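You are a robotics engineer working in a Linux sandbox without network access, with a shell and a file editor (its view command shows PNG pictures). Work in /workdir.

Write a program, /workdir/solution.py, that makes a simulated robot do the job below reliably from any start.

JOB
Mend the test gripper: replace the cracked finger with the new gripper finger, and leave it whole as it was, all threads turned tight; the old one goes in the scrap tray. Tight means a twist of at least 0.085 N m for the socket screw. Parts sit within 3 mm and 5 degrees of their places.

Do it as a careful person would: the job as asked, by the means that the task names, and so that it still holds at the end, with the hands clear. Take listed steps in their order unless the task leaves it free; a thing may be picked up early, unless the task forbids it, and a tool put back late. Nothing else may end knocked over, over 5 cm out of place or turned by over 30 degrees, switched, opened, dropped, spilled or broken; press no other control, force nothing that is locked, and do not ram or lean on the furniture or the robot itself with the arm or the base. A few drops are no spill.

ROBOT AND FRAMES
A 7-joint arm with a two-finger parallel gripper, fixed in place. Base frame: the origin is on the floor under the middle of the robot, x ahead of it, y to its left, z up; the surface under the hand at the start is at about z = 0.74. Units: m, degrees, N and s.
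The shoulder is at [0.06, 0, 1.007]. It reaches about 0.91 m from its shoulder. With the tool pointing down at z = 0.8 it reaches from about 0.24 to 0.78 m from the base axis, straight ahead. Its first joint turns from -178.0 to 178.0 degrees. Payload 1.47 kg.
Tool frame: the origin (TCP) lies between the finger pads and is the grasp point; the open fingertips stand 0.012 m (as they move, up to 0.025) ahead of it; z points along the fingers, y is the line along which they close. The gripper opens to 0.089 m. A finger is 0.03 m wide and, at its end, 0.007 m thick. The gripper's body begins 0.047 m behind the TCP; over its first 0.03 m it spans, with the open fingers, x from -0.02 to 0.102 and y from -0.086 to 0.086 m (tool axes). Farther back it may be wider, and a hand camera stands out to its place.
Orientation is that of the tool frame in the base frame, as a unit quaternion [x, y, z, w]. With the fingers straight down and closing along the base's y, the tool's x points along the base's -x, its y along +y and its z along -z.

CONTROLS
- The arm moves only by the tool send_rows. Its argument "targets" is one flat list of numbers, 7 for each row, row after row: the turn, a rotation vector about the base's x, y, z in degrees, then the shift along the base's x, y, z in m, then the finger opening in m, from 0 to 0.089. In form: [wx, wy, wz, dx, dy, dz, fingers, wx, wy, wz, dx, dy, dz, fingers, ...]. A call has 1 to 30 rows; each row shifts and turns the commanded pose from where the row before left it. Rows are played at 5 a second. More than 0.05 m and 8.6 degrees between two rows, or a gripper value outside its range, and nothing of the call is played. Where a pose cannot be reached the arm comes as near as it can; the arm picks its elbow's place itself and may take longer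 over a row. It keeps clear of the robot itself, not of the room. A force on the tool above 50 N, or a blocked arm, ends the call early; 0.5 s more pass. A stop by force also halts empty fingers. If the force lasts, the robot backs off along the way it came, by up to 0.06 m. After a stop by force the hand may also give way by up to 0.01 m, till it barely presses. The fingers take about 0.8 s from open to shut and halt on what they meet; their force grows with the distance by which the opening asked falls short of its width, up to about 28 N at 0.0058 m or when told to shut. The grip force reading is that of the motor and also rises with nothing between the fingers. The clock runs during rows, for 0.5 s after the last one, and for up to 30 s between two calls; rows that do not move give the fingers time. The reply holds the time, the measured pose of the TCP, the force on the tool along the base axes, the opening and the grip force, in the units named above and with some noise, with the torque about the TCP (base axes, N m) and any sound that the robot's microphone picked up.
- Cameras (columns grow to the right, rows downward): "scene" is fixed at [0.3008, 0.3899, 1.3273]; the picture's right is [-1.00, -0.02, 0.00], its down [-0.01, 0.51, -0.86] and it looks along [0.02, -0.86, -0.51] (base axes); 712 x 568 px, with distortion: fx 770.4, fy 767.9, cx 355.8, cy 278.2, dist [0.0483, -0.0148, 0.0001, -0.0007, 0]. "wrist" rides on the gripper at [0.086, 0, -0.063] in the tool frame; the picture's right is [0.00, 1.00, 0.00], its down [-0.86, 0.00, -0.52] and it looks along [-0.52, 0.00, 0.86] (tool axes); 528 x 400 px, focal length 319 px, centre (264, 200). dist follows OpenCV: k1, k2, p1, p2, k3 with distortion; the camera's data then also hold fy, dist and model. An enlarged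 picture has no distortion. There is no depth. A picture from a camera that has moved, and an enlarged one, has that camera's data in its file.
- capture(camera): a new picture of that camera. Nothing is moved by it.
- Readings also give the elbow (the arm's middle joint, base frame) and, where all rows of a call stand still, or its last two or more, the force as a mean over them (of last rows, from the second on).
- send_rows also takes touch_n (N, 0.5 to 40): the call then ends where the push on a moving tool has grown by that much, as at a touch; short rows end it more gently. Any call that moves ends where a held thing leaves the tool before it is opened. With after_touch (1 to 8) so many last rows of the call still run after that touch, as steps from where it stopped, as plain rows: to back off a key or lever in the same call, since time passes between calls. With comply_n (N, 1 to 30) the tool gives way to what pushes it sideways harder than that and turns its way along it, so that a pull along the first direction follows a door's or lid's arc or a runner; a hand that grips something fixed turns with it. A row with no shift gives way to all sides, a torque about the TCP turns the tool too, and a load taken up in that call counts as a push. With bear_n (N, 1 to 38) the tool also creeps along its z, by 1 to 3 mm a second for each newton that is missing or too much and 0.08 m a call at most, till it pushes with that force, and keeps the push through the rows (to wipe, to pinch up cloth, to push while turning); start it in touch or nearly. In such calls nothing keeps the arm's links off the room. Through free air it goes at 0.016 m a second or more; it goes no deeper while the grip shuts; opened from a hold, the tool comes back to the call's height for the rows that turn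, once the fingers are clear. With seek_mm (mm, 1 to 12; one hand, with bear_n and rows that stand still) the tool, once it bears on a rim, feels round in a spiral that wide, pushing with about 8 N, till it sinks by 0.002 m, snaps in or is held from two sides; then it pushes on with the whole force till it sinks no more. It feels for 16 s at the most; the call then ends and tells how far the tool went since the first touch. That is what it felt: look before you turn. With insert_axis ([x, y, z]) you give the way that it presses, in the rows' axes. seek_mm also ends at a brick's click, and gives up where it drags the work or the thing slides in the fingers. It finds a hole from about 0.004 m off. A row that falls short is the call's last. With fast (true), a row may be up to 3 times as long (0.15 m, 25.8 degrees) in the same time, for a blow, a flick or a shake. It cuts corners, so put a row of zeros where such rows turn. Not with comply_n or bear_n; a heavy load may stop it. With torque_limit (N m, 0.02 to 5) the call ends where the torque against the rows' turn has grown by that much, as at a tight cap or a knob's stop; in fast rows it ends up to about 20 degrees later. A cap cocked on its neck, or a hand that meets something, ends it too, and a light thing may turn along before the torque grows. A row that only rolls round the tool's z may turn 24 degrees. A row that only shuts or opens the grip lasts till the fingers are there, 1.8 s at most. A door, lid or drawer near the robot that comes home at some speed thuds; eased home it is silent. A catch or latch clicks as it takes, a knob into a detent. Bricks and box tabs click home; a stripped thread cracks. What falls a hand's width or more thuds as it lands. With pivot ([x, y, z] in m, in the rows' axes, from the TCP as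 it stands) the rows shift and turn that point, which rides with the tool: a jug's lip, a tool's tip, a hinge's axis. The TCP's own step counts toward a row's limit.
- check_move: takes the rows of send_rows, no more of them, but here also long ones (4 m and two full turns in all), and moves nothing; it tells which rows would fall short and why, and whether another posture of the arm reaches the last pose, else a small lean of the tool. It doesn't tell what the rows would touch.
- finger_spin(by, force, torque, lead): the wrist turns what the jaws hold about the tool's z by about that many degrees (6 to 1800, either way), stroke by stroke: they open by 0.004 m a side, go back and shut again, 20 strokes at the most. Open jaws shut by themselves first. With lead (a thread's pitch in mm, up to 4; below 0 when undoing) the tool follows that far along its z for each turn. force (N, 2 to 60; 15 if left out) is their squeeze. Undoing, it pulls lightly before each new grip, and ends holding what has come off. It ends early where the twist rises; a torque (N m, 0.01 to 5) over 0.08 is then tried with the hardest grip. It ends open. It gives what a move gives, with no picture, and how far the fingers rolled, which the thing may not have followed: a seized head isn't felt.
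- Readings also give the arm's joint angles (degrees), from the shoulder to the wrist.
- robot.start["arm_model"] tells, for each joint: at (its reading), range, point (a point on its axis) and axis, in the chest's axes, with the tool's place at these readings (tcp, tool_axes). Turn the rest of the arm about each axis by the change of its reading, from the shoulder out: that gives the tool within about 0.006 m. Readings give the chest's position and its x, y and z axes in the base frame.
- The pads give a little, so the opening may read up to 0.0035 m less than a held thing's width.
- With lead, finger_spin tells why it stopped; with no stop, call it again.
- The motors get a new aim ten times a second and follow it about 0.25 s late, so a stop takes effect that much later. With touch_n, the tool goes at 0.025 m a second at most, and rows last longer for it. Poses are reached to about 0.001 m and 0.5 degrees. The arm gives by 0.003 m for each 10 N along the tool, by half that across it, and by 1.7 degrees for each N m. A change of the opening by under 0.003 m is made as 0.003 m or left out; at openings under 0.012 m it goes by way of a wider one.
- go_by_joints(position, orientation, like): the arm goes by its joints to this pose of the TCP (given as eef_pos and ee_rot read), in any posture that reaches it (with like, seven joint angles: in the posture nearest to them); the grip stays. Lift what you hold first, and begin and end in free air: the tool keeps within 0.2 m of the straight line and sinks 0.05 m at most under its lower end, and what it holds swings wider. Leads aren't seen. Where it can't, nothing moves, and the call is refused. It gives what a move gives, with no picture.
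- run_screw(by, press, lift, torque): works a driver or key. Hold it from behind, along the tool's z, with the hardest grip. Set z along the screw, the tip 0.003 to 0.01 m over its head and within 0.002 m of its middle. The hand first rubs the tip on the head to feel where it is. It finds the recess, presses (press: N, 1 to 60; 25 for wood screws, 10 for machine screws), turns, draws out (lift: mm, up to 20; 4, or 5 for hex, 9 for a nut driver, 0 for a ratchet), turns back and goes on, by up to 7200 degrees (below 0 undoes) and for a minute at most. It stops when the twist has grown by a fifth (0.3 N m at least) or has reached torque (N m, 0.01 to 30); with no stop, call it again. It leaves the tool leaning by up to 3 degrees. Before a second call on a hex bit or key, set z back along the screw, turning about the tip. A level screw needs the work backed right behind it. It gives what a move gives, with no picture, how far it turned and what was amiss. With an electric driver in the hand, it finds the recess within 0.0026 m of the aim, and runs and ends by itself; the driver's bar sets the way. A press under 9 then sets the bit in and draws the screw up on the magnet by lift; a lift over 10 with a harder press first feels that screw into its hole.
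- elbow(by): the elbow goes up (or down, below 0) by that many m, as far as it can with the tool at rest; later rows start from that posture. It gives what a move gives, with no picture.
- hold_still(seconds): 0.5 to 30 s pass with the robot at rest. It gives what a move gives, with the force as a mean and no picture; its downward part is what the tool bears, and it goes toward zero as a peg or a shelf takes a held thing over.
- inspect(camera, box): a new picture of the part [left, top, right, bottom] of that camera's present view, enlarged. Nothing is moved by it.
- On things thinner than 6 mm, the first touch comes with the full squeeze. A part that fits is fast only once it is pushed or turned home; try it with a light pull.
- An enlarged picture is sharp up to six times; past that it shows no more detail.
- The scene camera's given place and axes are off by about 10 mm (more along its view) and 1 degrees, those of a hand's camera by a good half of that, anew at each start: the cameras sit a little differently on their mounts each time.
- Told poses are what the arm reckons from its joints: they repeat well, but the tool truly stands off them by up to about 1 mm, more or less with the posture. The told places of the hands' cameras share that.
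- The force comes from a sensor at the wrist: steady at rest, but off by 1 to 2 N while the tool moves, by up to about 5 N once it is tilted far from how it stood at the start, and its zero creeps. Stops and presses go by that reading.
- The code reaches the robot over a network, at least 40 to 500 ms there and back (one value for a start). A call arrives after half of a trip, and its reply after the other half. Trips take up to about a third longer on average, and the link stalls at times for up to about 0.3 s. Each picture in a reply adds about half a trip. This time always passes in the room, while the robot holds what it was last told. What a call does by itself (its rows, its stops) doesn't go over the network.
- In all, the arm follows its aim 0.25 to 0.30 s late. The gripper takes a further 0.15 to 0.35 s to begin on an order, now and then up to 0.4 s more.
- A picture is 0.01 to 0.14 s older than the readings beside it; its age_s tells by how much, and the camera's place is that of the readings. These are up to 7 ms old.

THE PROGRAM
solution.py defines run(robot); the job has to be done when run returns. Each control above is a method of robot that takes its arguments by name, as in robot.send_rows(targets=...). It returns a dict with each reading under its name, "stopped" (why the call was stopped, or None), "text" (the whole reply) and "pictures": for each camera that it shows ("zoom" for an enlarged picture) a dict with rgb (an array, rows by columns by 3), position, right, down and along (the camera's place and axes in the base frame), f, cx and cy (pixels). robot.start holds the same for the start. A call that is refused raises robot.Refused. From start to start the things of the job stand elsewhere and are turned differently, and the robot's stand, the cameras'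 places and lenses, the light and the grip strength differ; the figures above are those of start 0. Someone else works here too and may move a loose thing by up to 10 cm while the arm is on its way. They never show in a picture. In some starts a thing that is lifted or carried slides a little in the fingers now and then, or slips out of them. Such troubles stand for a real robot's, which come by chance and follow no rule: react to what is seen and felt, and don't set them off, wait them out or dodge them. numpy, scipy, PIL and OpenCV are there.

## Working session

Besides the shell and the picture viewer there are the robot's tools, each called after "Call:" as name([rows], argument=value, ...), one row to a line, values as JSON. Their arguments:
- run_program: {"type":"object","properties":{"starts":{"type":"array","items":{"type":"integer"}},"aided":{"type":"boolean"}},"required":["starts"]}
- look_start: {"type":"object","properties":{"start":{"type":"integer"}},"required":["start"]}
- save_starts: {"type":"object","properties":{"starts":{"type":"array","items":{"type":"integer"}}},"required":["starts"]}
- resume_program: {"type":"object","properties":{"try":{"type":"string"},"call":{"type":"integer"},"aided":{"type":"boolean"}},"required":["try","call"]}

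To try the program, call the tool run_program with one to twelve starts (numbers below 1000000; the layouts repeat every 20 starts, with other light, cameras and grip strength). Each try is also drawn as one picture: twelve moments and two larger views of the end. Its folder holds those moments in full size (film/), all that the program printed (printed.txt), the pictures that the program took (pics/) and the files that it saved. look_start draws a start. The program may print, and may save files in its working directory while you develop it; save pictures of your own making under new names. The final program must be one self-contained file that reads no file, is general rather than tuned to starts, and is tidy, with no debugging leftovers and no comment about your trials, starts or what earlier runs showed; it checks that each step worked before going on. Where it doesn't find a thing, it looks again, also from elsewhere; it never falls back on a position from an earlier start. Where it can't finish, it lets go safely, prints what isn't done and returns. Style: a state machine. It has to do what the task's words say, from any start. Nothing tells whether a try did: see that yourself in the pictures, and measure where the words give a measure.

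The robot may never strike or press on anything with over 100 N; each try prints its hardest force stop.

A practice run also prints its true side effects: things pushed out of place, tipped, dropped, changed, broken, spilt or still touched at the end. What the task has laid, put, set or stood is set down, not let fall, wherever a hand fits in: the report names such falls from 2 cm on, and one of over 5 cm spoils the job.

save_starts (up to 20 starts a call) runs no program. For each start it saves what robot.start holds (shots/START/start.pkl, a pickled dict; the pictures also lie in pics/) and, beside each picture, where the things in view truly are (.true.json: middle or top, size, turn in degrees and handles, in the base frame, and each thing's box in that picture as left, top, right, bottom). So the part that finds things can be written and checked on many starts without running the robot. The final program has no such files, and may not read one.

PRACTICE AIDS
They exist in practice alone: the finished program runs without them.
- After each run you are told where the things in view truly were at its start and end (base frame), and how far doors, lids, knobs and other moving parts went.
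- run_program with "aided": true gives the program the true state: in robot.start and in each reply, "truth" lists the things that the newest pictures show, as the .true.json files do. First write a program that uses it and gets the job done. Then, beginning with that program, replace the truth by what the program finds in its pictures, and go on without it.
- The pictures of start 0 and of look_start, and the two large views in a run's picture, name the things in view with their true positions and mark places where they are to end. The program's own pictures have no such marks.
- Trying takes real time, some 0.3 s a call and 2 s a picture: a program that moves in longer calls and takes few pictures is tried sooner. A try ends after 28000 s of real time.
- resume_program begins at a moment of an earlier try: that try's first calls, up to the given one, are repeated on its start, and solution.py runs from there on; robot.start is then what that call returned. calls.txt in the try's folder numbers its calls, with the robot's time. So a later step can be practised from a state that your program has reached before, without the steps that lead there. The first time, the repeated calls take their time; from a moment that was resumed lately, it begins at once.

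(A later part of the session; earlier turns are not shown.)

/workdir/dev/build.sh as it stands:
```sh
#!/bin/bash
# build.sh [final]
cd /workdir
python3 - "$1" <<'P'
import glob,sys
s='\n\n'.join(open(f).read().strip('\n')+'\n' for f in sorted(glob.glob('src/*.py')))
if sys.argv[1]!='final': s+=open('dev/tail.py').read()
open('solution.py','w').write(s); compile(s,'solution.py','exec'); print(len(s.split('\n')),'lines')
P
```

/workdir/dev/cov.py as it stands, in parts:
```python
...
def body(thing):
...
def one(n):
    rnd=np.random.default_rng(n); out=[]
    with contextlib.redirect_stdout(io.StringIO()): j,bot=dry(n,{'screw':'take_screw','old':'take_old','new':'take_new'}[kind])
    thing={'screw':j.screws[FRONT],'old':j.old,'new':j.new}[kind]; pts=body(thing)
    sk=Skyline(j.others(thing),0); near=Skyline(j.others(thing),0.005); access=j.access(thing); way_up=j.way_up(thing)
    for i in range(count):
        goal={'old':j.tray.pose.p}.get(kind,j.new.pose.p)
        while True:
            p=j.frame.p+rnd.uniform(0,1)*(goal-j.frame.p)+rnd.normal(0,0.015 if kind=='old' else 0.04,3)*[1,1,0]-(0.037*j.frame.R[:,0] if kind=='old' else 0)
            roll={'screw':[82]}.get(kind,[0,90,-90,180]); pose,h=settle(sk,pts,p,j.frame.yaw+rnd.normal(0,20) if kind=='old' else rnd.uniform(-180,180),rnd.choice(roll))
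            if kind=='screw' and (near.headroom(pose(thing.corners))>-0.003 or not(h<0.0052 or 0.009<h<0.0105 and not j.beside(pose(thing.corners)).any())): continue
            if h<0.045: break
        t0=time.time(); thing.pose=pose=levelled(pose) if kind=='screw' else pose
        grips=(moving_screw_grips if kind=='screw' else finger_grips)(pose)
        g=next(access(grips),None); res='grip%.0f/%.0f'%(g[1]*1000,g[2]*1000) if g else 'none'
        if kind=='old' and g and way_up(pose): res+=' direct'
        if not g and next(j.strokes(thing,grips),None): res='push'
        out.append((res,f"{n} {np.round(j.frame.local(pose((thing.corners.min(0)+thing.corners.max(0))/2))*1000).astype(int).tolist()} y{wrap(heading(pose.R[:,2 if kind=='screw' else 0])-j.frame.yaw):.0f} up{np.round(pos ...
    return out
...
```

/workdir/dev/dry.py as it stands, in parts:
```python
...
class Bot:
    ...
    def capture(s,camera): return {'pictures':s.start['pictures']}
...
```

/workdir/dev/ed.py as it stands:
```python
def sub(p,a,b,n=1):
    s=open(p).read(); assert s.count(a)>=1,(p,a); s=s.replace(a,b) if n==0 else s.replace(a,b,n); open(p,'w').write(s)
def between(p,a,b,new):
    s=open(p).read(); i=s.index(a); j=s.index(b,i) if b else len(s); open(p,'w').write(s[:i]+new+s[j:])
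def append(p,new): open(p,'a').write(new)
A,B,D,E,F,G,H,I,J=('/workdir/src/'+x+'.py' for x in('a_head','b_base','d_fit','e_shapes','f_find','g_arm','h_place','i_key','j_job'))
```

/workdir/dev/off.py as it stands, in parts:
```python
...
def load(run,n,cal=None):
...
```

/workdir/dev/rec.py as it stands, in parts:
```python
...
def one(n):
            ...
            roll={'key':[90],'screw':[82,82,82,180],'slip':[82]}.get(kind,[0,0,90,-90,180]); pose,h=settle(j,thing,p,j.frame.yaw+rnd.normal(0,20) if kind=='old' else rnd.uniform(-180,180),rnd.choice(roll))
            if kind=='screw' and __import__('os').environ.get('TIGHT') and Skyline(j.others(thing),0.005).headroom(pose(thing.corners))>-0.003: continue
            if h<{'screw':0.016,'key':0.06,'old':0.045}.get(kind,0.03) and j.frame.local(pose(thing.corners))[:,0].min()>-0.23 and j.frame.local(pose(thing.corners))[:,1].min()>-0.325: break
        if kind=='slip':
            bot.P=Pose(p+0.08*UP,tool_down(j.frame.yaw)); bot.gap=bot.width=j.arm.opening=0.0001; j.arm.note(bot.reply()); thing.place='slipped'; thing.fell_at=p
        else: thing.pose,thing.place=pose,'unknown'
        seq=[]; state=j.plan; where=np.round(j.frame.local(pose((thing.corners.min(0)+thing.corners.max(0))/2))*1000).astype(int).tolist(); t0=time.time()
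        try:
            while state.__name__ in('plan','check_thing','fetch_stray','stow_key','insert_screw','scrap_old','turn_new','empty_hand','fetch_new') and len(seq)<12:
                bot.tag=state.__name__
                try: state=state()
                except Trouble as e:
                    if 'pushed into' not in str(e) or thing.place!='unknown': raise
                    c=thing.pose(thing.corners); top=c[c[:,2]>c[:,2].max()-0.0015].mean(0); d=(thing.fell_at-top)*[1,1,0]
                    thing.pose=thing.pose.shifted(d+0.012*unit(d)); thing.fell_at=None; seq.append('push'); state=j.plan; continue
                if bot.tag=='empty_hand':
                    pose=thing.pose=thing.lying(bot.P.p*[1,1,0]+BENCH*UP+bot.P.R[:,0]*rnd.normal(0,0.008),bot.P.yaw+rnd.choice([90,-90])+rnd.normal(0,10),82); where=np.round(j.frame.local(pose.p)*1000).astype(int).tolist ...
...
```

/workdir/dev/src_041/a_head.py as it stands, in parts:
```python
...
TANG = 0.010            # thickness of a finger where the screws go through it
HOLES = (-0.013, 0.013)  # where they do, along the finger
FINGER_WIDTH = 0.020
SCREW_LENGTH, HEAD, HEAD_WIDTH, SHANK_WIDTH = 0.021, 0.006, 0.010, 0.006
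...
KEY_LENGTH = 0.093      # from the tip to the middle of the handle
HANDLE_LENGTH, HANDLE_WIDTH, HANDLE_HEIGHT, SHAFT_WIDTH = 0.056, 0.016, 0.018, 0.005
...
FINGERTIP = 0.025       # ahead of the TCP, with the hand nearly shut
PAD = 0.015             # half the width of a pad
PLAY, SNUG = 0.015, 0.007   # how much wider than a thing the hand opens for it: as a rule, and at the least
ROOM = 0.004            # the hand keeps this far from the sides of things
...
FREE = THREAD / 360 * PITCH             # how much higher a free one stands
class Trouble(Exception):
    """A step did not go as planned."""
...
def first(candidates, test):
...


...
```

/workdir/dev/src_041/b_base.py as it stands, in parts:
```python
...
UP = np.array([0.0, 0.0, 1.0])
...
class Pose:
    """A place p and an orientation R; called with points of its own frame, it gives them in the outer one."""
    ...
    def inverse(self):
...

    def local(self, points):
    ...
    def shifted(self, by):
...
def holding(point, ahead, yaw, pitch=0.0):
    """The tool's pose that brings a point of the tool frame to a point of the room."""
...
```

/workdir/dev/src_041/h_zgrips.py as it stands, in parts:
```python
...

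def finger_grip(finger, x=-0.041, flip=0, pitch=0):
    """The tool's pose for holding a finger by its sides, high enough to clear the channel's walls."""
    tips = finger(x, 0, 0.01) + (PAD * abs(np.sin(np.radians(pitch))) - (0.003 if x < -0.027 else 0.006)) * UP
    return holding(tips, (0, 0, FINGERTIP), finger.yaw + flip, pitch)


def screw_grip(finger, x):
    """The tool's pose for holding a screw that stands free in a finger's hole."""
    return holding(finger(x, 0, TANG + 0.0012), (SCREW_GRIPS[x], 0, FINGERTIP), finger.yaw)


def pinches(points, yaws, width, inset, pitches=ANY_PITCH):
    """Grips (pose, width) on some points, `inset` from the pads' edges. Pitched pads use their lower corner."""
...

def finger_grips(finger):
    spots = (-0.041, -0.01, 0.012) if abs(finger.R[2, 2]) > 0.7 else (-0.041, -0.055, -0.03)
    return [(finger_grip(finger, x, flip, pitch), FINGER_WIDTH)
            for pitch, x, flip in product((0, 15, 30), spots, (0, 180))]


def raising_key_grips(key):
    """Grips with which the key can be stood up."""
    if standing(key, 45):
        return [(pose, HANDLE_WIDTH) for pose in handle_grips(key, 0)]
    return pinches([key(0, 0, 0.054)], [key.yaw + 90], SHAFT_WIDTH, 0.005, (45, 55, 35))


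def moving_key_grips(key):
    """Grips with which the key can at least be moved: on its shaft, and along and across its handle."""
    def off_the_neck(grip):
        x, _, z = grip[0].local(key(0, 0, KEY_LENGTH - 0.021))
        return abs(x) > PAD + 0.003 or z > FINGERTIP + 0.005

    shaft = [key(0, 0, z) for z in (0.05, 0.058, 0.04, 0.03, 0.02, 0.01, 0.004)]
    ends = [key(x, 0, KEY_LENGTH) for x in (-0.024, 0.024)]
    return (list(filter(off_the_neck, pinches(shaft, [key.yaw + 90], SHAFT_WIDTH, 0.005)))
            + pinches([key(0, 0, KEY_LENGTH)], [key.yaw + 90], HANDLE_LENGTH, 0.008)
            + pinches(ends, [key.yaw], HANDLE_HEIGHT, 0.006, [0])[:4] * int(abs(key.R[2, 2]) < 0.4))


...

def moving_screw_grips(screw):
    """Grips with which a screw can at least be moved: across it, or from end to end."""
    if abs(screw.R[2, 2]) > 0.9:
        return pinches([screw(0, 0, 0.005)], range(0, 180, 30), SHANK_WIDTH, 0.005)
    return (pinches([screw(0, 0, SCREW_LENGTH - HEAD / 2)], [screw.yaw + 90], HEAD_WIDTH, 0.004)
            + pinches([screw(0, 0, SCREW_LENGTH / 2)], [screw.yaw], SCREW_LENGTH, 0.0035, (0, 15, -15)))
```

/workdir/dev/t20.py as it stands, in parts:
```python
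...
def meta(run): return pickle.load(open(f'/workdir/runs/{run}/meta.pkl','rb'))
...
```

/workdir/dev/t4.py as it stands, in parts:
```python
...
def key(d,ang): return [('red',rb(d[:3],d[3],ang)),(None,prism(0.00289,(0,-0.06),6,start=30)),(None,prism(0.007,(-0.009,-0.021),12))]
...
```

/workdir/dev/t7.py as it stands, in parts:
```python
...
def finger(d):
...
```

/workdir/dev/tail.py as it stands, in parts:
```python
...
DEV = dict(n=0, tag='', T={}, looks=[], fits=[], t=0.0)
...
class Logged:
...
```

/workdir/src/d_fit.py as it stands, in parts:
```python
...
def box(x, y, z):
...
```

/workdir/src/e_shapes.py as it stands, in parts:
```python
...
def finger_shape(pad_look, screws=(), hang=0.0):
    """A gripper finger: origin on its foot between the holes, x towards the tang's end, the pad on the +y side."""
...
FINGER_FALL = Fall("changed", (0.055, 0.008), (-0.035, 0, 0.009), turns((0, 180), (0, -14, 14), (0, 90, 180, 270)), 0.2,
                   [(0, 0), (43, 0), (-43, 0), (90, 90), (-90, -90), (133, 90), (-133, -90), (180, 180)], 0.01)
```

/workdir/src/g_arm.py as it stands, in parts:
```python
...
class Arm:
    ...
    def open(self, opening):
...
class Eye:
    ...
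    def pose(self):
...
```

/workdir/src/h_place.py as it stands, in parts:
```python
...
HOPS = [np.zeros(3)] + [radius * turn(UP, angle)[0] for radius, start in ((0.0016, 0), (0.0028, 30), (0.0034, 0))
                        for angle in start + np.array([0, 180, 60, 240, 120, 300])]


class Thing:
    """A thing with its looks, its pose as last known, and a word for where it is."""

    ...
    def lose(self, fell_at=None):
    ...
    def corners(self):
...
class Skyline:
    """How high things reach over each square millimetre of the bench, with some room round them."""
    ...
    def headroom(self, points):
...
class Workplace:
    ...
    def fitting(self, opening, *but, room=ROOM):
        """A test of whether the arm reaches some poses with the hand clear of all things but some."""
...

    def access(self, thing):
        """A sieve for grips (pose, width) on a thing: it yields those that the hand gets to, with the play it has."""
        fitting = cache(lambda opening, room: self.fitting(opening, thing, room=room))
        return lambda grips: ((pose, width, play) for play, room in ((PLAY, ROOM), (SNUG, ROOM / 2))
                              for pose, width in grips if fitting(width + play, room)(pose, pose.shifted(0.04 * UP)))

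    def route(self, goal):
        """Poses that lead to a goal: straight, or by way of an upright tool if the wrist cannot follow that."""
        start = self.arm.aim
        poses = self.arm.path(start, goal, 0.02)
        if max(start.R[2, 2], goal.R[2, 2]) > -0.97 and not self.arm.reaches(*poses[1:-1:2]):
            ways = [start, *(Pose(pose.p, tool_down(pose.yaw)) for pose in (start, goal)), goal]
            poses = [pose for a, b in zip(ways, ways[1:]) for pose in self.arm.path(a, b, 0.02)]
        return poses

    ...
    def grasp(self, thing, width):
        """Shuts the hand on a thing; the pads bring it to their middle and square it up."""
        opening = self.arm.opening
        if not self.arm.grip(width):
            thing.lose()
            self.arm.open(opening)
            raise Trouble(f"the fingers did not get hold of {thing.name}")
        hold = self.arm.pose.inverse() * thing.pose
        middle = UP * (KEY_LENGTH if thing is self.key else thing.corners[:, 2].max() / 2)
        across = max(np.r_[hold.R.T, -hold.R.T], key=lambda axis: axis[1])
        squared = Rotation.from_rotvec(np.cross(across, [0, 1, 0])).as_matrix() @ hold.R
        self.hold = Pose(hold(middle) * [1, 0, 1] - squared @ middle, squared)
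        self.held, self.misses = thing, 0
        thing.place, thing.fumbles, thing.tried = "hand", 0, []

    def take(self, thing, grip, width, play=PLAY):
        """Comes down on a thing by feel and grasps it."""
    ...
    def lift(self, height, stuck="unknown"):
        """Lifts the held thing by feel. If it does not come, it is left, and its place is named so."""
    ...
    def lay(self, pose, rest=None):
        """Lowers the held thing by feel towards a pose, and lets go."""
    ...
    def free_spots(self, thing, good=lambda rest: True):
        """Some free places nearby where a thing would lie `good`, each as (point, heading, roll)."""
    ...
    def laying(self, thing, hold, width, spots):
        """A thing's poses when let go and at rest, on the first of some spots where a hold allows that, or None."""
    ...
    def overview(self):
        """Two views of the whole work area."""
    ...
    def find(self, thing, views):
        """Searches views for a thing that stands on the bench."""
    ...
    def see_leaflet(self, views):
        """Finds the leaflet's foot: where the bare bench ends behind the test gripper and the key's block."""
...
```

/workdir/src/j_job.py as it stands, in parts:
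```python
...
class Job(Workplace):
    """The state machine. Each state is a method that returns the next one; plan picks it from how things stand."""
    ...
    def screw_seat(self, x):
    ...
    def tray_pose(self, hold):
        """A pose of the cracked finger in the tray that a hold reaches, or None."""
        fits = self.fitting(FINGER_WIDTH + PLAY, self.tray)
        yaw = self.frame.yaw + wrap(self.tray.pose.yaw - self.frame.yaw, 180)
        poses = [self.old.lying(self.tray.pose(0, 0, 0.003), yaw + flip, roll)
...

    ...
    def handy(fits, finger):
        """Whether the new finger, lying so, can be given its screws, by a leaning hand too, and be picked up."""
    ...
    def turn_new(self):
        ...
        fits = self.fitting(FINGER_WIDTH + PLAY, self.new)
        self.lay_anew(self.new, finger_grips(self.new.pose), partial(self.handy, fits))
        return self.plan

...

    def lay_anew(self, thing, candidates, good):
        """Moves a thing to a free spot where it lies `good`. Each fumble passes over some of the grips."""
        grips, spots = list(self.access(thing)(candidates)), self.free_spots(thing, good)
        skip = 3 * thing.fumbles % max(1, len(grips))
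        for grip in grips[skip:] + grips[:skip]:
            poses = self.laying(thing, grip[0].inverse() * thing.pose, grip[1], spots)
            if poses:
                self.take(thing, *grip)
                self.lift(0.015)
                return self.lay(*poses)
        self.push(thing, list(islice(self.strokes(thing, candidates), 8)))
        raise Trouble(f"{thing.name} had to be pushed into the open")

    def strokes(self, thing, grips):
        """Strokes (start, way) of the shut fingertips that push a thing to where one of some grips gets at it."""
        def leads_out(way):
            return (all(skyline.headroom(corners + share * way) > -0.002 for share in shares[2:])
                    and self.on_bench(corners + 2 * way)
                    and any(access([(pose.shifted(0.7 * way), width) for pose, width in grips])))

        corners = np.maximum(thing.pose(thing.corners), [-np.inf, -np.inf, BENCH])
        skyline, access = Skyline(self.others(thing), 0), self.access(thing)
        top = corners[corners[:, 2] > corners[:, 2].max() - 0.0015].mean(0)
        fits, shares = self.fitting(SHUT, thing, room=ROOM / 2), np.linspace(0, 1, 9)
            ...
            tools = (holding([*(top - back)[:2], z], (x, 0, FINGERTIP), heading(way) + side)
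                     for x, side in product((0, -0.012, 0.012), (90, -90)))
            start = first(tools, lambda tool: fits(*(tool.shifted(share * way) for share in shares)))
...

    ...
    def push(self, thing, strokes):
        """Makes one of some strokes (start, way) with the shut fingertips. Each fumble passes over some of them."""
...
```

```bash
cd /workdir; export OMP_NUM_THREADS=1; (time timeout 500 python3 dev/cov.py screw 40 2 3 16 5) 2>&1 | cut -c1-200 | head -1; python3 - <<'E'
exec(open('/workdir/dev/ed.py').read())
Z='/workdir/src/h_zgrips.py'
between(Z,"def finger_grip(finger","def screw_grip(",'''def finger_grip(finger):
    """The tool's pose for holding an upright finger by its sides, high enough to clear the channel's walls."""
    return holding(finger(-0.041, 0, 0.007), (0, 0, FINGERTIP), finger.yaw)


''')
between(Z,"def finger_grips(finger):","def raising_key_grips",'''def finger_grips(finger):
    """Grips across a finger that lies in any way, the deep ones near its middle first."""
    on_side, grips = abs(finger.R[2, 2]) < 0.7, []
    spots = (-0.041, -0.055, -0.03, -0.009, -0.07, 0.012, -0.085) if on_side else (-0.041, -0.026, -0.009, 0.012, 0.026)
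    for (depth, pitch), x in product(((0.013, 0), (0.013, 15), (0.013, 30), (0.006, 0), (0.008, 15)), spots):
        thickness, taper = TANG if x > -0.012 else FINGER_WIDTH, np.interp(x, (-0.099, -0.04), (0.0045, -0.01))
        section = finger(box([x], (taper, 0.01), (0, thickness)))
        low, high = section[:, 2].min(), section[:, 2].max()
        tips = [*section.mean(0)[:2], max(high - depth, low + 0.004) + PAD * np.sin(np.radians(pitch))]
        grips += [(holding(tips, (0, 0, FINGERTIP), finger.yaw + flip, pitch), thickness if on_side else FINGER_WIDTH)
                  for flip in (0, 180)]
    return grips


def sparing(point, margin, grips):
    """Those of some grips whose pads stay off a point."""
    return [(pose, width) for pose, width in grips
            if abs(pose.local(point)[0]) > PAD + margin or pose.local(point)[2] > FINGERTIP + margin + 0.002]


''')
between(Z,"    def off_the_neck(grip):","    shaft = [key","")
sub(Z,"(list(filter(off_the_neck, pinches(shaft, [key.yaw + 90], SHAFT_WIDTH, 0.005)))","(sparing(key(0, 0, KEY_LENGTH - 0.021), 0.003, pinches(shaft, [key.yaw + 90], SHAFT_WIDTH, 0.005))")
between(Z,"def moving_screw_grips",None,'''def moving_screw_grips(screw):
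    """Grips with which a screw can at least be moved: across its head, from end to end, or across its shank."""
    if abs(screw.R[2, 2]) > 0.9:
        return pinches([screw(0, 0, 0.005)], range(0, 180, 30), SHANK_WIDTH, 0.005)
    head, middle, tip = (screw(0, 0, z) for z in (SCREW_LENGTH - HEAD / 2, SCREW_LENGTH / 2, 0.004))
    beside = [middle + side * 0.0025 * screw.R[:, 0] for side in (1, -1)]
    return (pinches([head], [screw.yaw + 90], HEAD_WIDTH, 0.004)
            + pinches([middle, *beside], [screw.yaw], SCREW_LENGTH, 0.0035, (0, 15, -15))
            + sparing(head, 0.006, pinches([tip], [screw.yaw + 90], SHANK_WIDTH, 0.0025)))
''')
sub(H,"for play, room in ((PLAY, ROOM), (SNUG, ROOM / 2))","for play, room in ((PLAY, ROOM), (SNUG, ROOM / 2), (SNUG, 0))")
sub(H,"middle = UP * (KEY_LENGTH if thing is self.key else thing.corners[:, 2].max() / 2)","middle = UP * (KEY_LENGTH if thing is self.key else width / 2)")
sub(J,"fits = self.fitting(FINGER_WIDTH + PLAY, self.tray)\n","fits = self.fitting(FINGER_WIDTH + SNUG, self.old)\n")
sub(J,"for x, side in product((0, -0.012, 0.012), (90, -90)))","for x, side in product((0, -0.012, 0.012, -0.015, 0.015), (90, -90)))")
E
grep -n "finger_grip(" src/*.py | cut -c1-170;  (time timeout 500 python3 dev/cov.py old 60 3 16 4 5) 2>&1 | cut -c1-250 | tail -22; (time timeout 500 python3 dev/cov.py screw 40 2 3 16 5) 2>&1 | cut -c1-250 | tail -22
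```

```text
screw Counter({'push': 55, 'none': 41, 'grip10/15': 32, 'grip21/15': 15, 'grip21/7': 11, 'grip10/7': 6}) tmax 1
src/h_zgrips.py:30:def finger_grip(finger):
src/j_job.py:296:        self.take(self.old, finger_grip(self.seat), FINGER_WIDTH)
src/j_job.py:319:        grips = [finger_grip(finger), finger_grip(finger).shifted(0.06 * UP), *(screw_grip(finger, x) for x in HOLES)]
src/j_job.py:335:        self.travel(finger_grip(self.new.pose).shifted(0.06 * UP))
src/j_job.py:337:        self.take(self.new, finger_grip(self.new.pose), FINGER_WIDTH)
src/j_job.py:449:            self.take(new, finger_grip(self.seat).shifted(0.003 * UP), FINGER_WIDTH)
src/j_job.py:456:            self.lay_anew(new, finger_grips(new.pose), lambda rest: standing(rest, 135) and fits(finger_grip(rest)))
old Counter({'grip20/15 direct': 185, 'push': 15, 'grip20/7 direct': 15, 'grip10/15 direct': 14, 'grip20/15': 5, 'none': 3, 'grip10/7 direct': 2, 'grip20/7': 1}) tmax 1
16 [-19, 104, 16] y2 up[0.0, 0.0, -1.0] none 0s
4 [-36, 134, 10] y2 up[0.0, 0.0, -1.0] none 0s
5 [-41, 35, 30] y-7 up[-0.2, 0.0, -1.0] none 0s

real	0m15.063s
user	0m25.382s
sys	0m0.233s
screw Counter({'grip10/15': 30, 'grip6/15': 29, 'grip21/15': 24, 'push': 22, 'none': 18, 'grip21/7': 15, 'grip10/7': 14, 'grip6/7': 8}) tmax 1
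2 [-112, -42, 4] y-99 up[0.0, -1.0, 0.1] none 0s
2 [-105, -53, 4] y-17 up[0.0, -1.0, 0.1] none 0s
2 [-121, -40, 4] y18 up[0.0, -1.0, 0.1] none 0s
2 [-111, -60, 4] y48 up[0.0, -1.0, 0.1] none 0s
2 [-21, -149, 4] y46 up[0.0, -1.0, 0.1] none 0s
2 [-120, -68, 4] y96 up[0.0, -1.0, 0.1] none 0s
16 [-82, -198, 4] y-63 up[0.0, -1.0, 0.1] none 0s
16 [44, -193, 4] y-48 up[0.0, -1.0, 0.1] none 0s
16 [-81, -181, 4] y-67 up[0.0, -1.0, 0.1] none 0s
5 [-39, -155, 4] y107 up[0.0, -1.0, 0.1] none 0s
5 [-36, -215, 4] y-122 up[0.0, -1.0, 0.1] none 0s
5 [-33, -110, 4] y-96 up[0.0, -1.0, 0.1] none 0s
5 [-42, -122, 4] y15 up[0.0, -1.0, 0.1] none 0s
5 [-41, -124, 4] y37 up[0.0, -1.0, 0.1] none 0s

real	0m16.778s
user	0m23.482s
sys	0m0.524s
```

```bash
cd /workdir; export OMP_NUM_THREADS=1; python3 - <<'E'
exec(open('/workdir/dev/ed.py').read())
sub(H,'''60, 240, 120, 300])]
''','''60, 240, 120, 300])]
# Ways for the hand to come down on a thing: its play, the room that it keeps, and how far it is off centre.
EASY_WAYS = [(PLAY, ROOM, 0), (SNUG, ROOM / 2, 0)]
TIGHT_WAYS = [(SNUG, 0, 0), (SNUG, 0, 0.002), (SNUG, 0, -0.002)]
''')
between(H,"    def access(self, thing):","    def route(",'''    def access(self, thing, ways=EASY_WAYS):
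        """A sieve for grips (pose, width) on a thing: it yields those that the hand gets to, with the play it has."""
        def sieve(grips):
            for (play, room, aside), (pose, width) in product(ways, grips):
                pose = pose.shifted(aside * pose.R[:, 1])
                if fitting(width + play, room)(pose, pose.shifted(0.04 * UP)):
                    yield pose, width, play

        fitting = cache(lambda opening, room: self.fitting(opening, thing, room=room))
        return sieve

''')
between(J,"    def lay_anew(self, thing, candidates, good):","    def strokes(",'''    def lay_anew(self, thing, candidates, good):
        """Moves a thing to a free spot where it lies `good`. Each fumble passes over some of the grips.

        If no grip gets at it, it is pushed into the open, or else the new finger is taken out of its way.
        """
        def beside_it(finger):
            return np.linalg.norm(finger(FINGER_FALL.middle) - thing.pose(thing.fall.middle)) < 0.1

        grips, spots = list(self.access(thing, EASY_WAYS + TIGHT_WAYS)(candidates)), self.free_spots(thing, good)
        skip = 3 * thing.fumbles % max(1, len(grips))
        for grip in grips[skip:] + grips[:skip]:
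            poses = self.laying(thing, grip[0].inverse() * thing.pose, grip[1], spots)
            if poses:
                self.take(thing, *grip)
                self.lift(0.015)
                return self.lay(*poses)
        strokes = list(islice(self.strokes(thing, candidates), 8))
        if strokes or thing is self.new or self.new.place != "bench" or not beside_it(self.new.pose):
            return self.push(thing, strokes)
        fits = self.fitting(FINGER_WIDTH + PLAY, self.new)
        self.lay_anew(self.new, finger_grips(self.new.pose), lambda rest: self.handy(fits, rest) > beside_it(rest))

''')
sub(J,"lambda rest: self.handy(fits, rest) > beside_it(rest))","\n                      lambda rest: not beside_it(rest) and self.handy(fits, rest))")
sub(J,"finger_grips(self.new.pose), \n","finger_grips(self.new.pose),\n")
sub('/workdir/dev/cov.py',"access=j.access(thing)","access=j.access(thing,EASY_WAYS+TIGHT_WAYS)")
sub('/workdir/dev/cov.py',"        out.append((res,","        if res=='none' and kind=='screw' and np.linalg.norm(j.new.pose(FINGER_FALL.middle)-pose(thing.fall.middle))<0.1 and Skyline([j.new],0.008).headroom(pose(thing.corners))<-0.003: res='by new'\n        out.append((res,")
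E
(time timeout 500 python3 dev/cov.py old 60 3 16 4 5) 2>&1 | cut -c1-250 | tail -22; (time timeout 500 python3 dev/cov.py screw 40 2 3 16 5) 2>&1 | cut -c1-250 | tail -22
```

```text
old Counter({'grip20/15 direct': 185, 'grip10/15 direct': 14, 'grip20/7 direct': 12, 'push': 10, 'grip20/7': 7, 'grip20/15': 5, 'none': 3, 'grip10/7': 2, 'grip10/7 direct': 2}) tmax 1
16 [-19, 104, 16] y2 up[0.0, 0.0, -1.0] none 0s
4 [-36, 134, 10] y2 up[0.0, 0.0, -1.0] none 0s
5 [-41, 35, 30] y-7 up[-0.2, 0.0, -1.0] none 0s

real	0m13.963s
user	0m23.273s
sys	0m0.229s
screw Counter({'grip10/15': 30, 'grip6/15': 29, 'grip21/15': 24, 'grip21/7': 22, 'grip10/7': 22, 'none': 10, 'grip6/7': 9, 'push': 9, 'by new': 5}) tmax 1
2 [-112, -42, 4] y-99 up[0.0, -1.0, 0.1] none 0s
2 [-105, -53, 4] y-17 up[0.0, -1.0, 0.1] none 0s
2 [-21, -149, 4] y46 up[0.0, -1.0, 0.1] none 0s
16 [44, -193, 4] y-48 up[0.0, -1.0, 0.1] none 0s
5 [-39, -155, 4] y107 up[0.0, -1.0, 0.1] none 0s
5 [-42, -122, 4] y15 up[0.0, -1.0, 0.1] none 0s
5 [-41, -124, 4] y37 up[0.0, -1.0, 0.1] none 0s
5 [-41, -125, 4] y18 up[0.0, -1.0, 0.1] none 0s
5 [-38, -146, 4] y-154 up[0.0, -1.0, 0.1] none 0s
5 [-39, -143, 4] y-23 up[0.0, -1.0, 0.1] none 1s

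real	0m14.584s
user	0m20.916s
sys	0m0.287s
```

```bash
cd /workdir; export OMP_NUM_THREADS=1; python3 - <<'E'
exec(open('/workdir/dev/ed.py').read())
sub(J,'''            return self.push(thing, strokes)
''','''            self.push(thing, strokes)
            raise Trouble(f"{thing.name} had to be pushed into the open")
''')
E
awk 'length>120' src/*.py; cat dev/mkex.py dev/ex_115.py dev/emb.py; timeout 500 python3 dev/dry.py 2>&1 | cut -c1-150 | tail -20
```

```text
# mkex.py RUN body.py : solution.py = src + dev tail + state of RUN + experiment body
exec(open('/workdir/dev/off.py').read())
import os
run=sys.argv[1]; m=pickle.load(open(f'/workdir/runs/{run}/meta.pkl','rb')); l=m['looks'][-1]
st=pickle.load(open('/workdir/shots/0/start.pkl','rb'))
os.system('/workdir/dev/build.sh')
s=open('/workdir/solution.py').read()
s+=f"\nFRAME=Pose({l['frame'][0].tolist()},{l['frame'][1].tolist()}); CAL=np.array({l['cal'].tolist()})\n"+f"MODEL={json.loads(json.dumps(st['arm_model'],default=lambda x:np.asarray(x).tolist()))}\n"+open(sys.argv[2]).read()
open('/workdir/solution.py','w').write(s)
def run(robot):
    global JOB
    R = Logged(robot)
    R.start = dict(R.start); R.start.setdefault('arm_model', MODEL); R.start.update(robot.hold_still(seconds=0.5)); R.start['pictures'] = robot.capture(camera='wrist')['pictures']
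    j = JOB = Job(R); j.eye.error = CAL; j.gripper.pose = j.leaflet.pose = FRAME
    try:
        j.earlier = EARLIER; views = j.overview()
        for thing in (j.tray, j.block): j.find(thing, views)
        j.see_leaflet(views)
        j.old.pose = j.old.lying(j.tray.pose(0, 0, 0.003), FRAME.yaw, 0); j.old.place = 'tray'
        for s in j.screws.values(): s.place = 'new finger'
        j.new.shape = finger_shape('blue', HOLES); j.new.pose = NEW; j.new.lose()
        j.find_gripper = j.plan
        j.run()
    except Exception: print(traceback.format_exc()[-500:])
    finally: pickle.dump({k: DEV[k] for k in ('looks', 'fits')}, open('meta.pkl', 'wb'))
NEW=Pose([0.58034964968366, 0.16597189729376494, 0.7506024873878385],[[-0.30709057557399944, 0.18250264403848557, 0.9340172178887235], [0.9516555596762336, 0.06596448891038484, 0.3000006365661683], [-0.006861059024974704, 0.9809900463928026, -0.19393672872177214]])
# emb.py RUN TAG : python source that sets EARLIER to the first two views of the last state TAG of a run
src=open('/workdir/dev/fv.py').read().split("if __name__")[0]; exec(src)
import base64
run,tag=sys.argv[1:3]; m=pickle.load(open(f'/workdir/runs/{run}/meta.pkl','rb')); ls=[l for l in m['looks'] if l['tag']==tag][:2]
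print('import base64\nEARLIER=[]')
for l in ls:
    b=base64.b64encode(cv2.imencode('.png',picture(run,l['n']))[1]).decode(); cam={k:np.asarray(v).tolist() for k,v in l['cam'].items()}
    print(f"EARLIER.append(View(dict({cam},rgb=cv2.imdecode(np.frombuffer(base64.b64decode('{b}'),np.uint8),1)[:,:,::-1]),CAL))")
0 t828 <0,12> <-0,12> finish [] 0 []
1 t816 <10,-7> <10,-7> finish [] 0 []
2 t847 turn_new <[-0.14 -0.15],-90> <0,31> <0,31> finish [] 0 []
3 t818 <0,11> <0,11> finish [] 0 []
4 t815 <15,0> <15,0> finish [] 0 []
5 t914 turn_new <[-0.12 -0.23],-180> <-0,4> <-0,4> finish [] 0 []
6 t907 turn_new <[-0.12 -0.17],-180> <0,10> <-0,10> finish [] 0 []
7 t807 <0,18> <-0,18> finish [] 0 []
8 t815 <0,-10> <-0,-10> finish [] 0 []
9 t821 <10,0> <10,0> finish [] 0 []
10 t820 <0,0> <0,-0> finish [] 0 []
11 t818 <0,10> <-0,10> finish [] 0 []
12 t870 turn_new <[-0.14  0.  ],-90> <-0,0> <0,0> finish [] 0 []
13 t809 <0,5> <-0,5> finish [] 0 []
14 t807 <0,22> <0,22> finish [] 0 []
15 t860 turn_new <[-0.16 -0.2 ],-120> <0,-3> <-0,-3> finish [] 0 []
16 t818 <0,-4> <0,-4> finish [] 0 []
17 t821 <0,-1> <0,-1> finish [] 0 []
18 t854 turn_new <[-0.07 -0.2 ],-120> <-0,12> <-0,12> finish [] 0 []
19 t832 <10,0> <10,0> finish [] 0 []
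```

```bash
cd /workdir; export OMP_NUM_THREADS=1; cat > dev/mkx.py <<'E'
# mkx.py RUN old|screw : experiment that goes on from the last locate of a failed run
import sys,pickle,os
run,kind=sys.argv[1:3]; m=pickle.load(open(f'/workdir/runs/{run}/meta.pkl','rb')); f=[f for f in m['fits'] if f['tag']=='check_thing'][-1]
open('/tmp/body.py','w').write(f'''
def run(robot):
    global JOB
    R = Logged(robot)
    R.start = dict(R.start); R.start.setdefault('arm_model', MODEL); R.start.update(robot.hold_still(seconds=0.5)); R.start['pictures'] = robot.capture(camera='wrist')['pictures']
    j = JOB = Job(R); j.eye.error = CAL; j.gripper.pose = j.leaflet.pose = FRAME
    POSE = Pose({f['pose'][0].tolist()},{f['pose'][1].tolist()})
    try:
        j.earlier = views = j.overview()
        for thing in (j.tray, j.block, j.new): j.find(thing, views)
        j.see_leaflet(views)
        if '{kind}' == 'old':
            for s in j.screws.values(): s.place = 'new finger'
            j.new.shape = finger_shape('blue', HOLES); j.old.pose = POSE; j.old.lose()
            j.take_new = lambda: None
        else:
            j.old.pose = j.seat; a, b = j.screws.values(); b.pose = j.screw_seat(HOLES[1]).shifted(FREE * UP); b.place = 'free'; a.pose = POSE; a.lose()
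            j.take_screw = lambda: None
        j.find_gripper = j.plan
        j.run()
    except Exception: print(traceback.format_exc()[-500:])
    finally: pickle.dump({{k: DEV[k] for k in ('looks', 'fits')}}, open('meta.pkl', 'wb'))
''')
os.system(f'python3 /workdir/dev/mkex.py {run} /tmp/body.py')
E
python3 dev/mkx.py 042_start143 old; sed -n 262,266p runs/042_start143/calls.txt | cut -c1-100; ls runs/042_start143
```

```text
2310 lines
262 437.1 s send_rows
263 437.1 s inspect
264 461.5 s send_rows
265 464.1 s send_rows
calls.txt
film
film.png
log.jsonl
meta.pkl
notes.txt
pics
printed.txt
solution.py
```

```bash
cd /workdir; ls; ls dev; cat dev/build.sh; cat dev/mkx.py
```

```text
__pycache__
dev
pics
runs
shots
solution.py
src
start0
base.py
build.sh
bx.sh
cals.pkl
cov.py
drops.py
dry.py
ed.py
emb.py
ex1.py
ex10.py
ex2.py
ex3.py
ex4.py
ex5.py
ex6.py
ex7.py
ex8.py
ex9.py
ex_115.py
ex_drag.py
ex_fit.py
exl.py
exlib.py
exs.py
fin.py
fitlog.py
fl.py
fore.py
fv.py
head.py
heads.py
heldkey.py
lay.py
lean.py
lg.py
lt.py
m.png
m1.png
mkex.py
mkx.py
mont.py
off.py
old
pk.py
plate.py
qs.py
rec.py
rec_key.txt
rec_screw.txt
sc0.png
sc1.png
sc2.png
sc3.png
seatfit.py
slides.py
sol_017.py
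sol_018.py
sol_019.py
sol_020.py
sol_021.py
sol_022.py
sol_023.py
sp.py
sp2.py
spot.py
src_015
src_016b
src_018
src_030
src_036
src_041
t1.py
t10.py
t11.py
t12.py
t13.py
t14.py
t15.py
t16.py
t17.py
t2.py
t20.py
t21.py
t22.py
t23.py
t24.py
t25.py
t26.py
t27.py
t28.py
t29.py
t3.py
t30.py
t31.py
t32.py
t33.py
t4.py
t5.py
t6.py
t7.py
t8.py
t9.py
tail.py
tip.py
tq.py
tr.py
turns.py
vis.py
wr.png
#!/bin/bash
# build.sh [final]
cd /workdir
python3 - "$1" <<'P'
import glob,sys
s='\n\n'.join(open(f).read().strip('\n')+'\n' for f in sorted(glob.glob('src/*.py')))
if sys.argv[1]!='final': s+=open('dev/tail.py').read()
open('solution.py','w').write(s); compile(s,'solution.py','exec'); print(len(s.split('\n')),'lines')
P
# mkx.py RUN old|screw : experiment that goes on from the last locate of a failed run
import sys,pickle,os
run,kind=sys.argv[1:3]; m=pickle.load(open(f'/workdir/runs/{run}/meta.pkl','rb')); f=[f for f in m['fits'] if f['tag']=='check_thing'][-1]
open('/tmp/body.py','w').write(f'''
def run(robot):
    global JOB
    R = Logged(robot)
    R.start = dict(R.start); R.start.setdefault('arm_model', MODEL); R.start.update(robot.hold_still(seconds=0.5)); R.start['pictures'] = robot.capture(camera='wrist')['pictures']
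    j = JOB = Job(R); j.eye.error = CAL; j.gripper.pose = j.leaflet.pose = FRAME
    POSE = Pose({f['pose'][0].tolist()},{f['pose'][1].tolist()})
    try:
        j.earlier = views = j.overview()
        for thing in (j.tray, j.block, j.new): j.find(thing, views)
        j.see_leaflet(views)
        if '{kind}' == 'old':
            for s in j.screws.values(): s.place = 'new finger'
            j.new.shape = finger_shape('blue', HOLES); j.old.pose = POSE; j.old.lose()
            j.take_new = lambda: None
        else:
            j.old.pose = j.seat; a, b = j.screws.values(); b.pose = j.screw_seat(HOLES[1]).shifted(FREE * UP); b.place = 'free'; a.pose = POSE; a.lose()
            j.take_screw = lambda: None
        j.find_gripper = j.plan
        j.run()
    except Exception: print(traceback.format_exc()[-500:])
    finally: pickle.dump({{k: DEV[k] for k in ('looks', 'fits')}}, open('meta.pkl', 'wb'))
''')
os.system(f'python3 /workdir/dev/mkex.py {run} /tmp/body.py')
```

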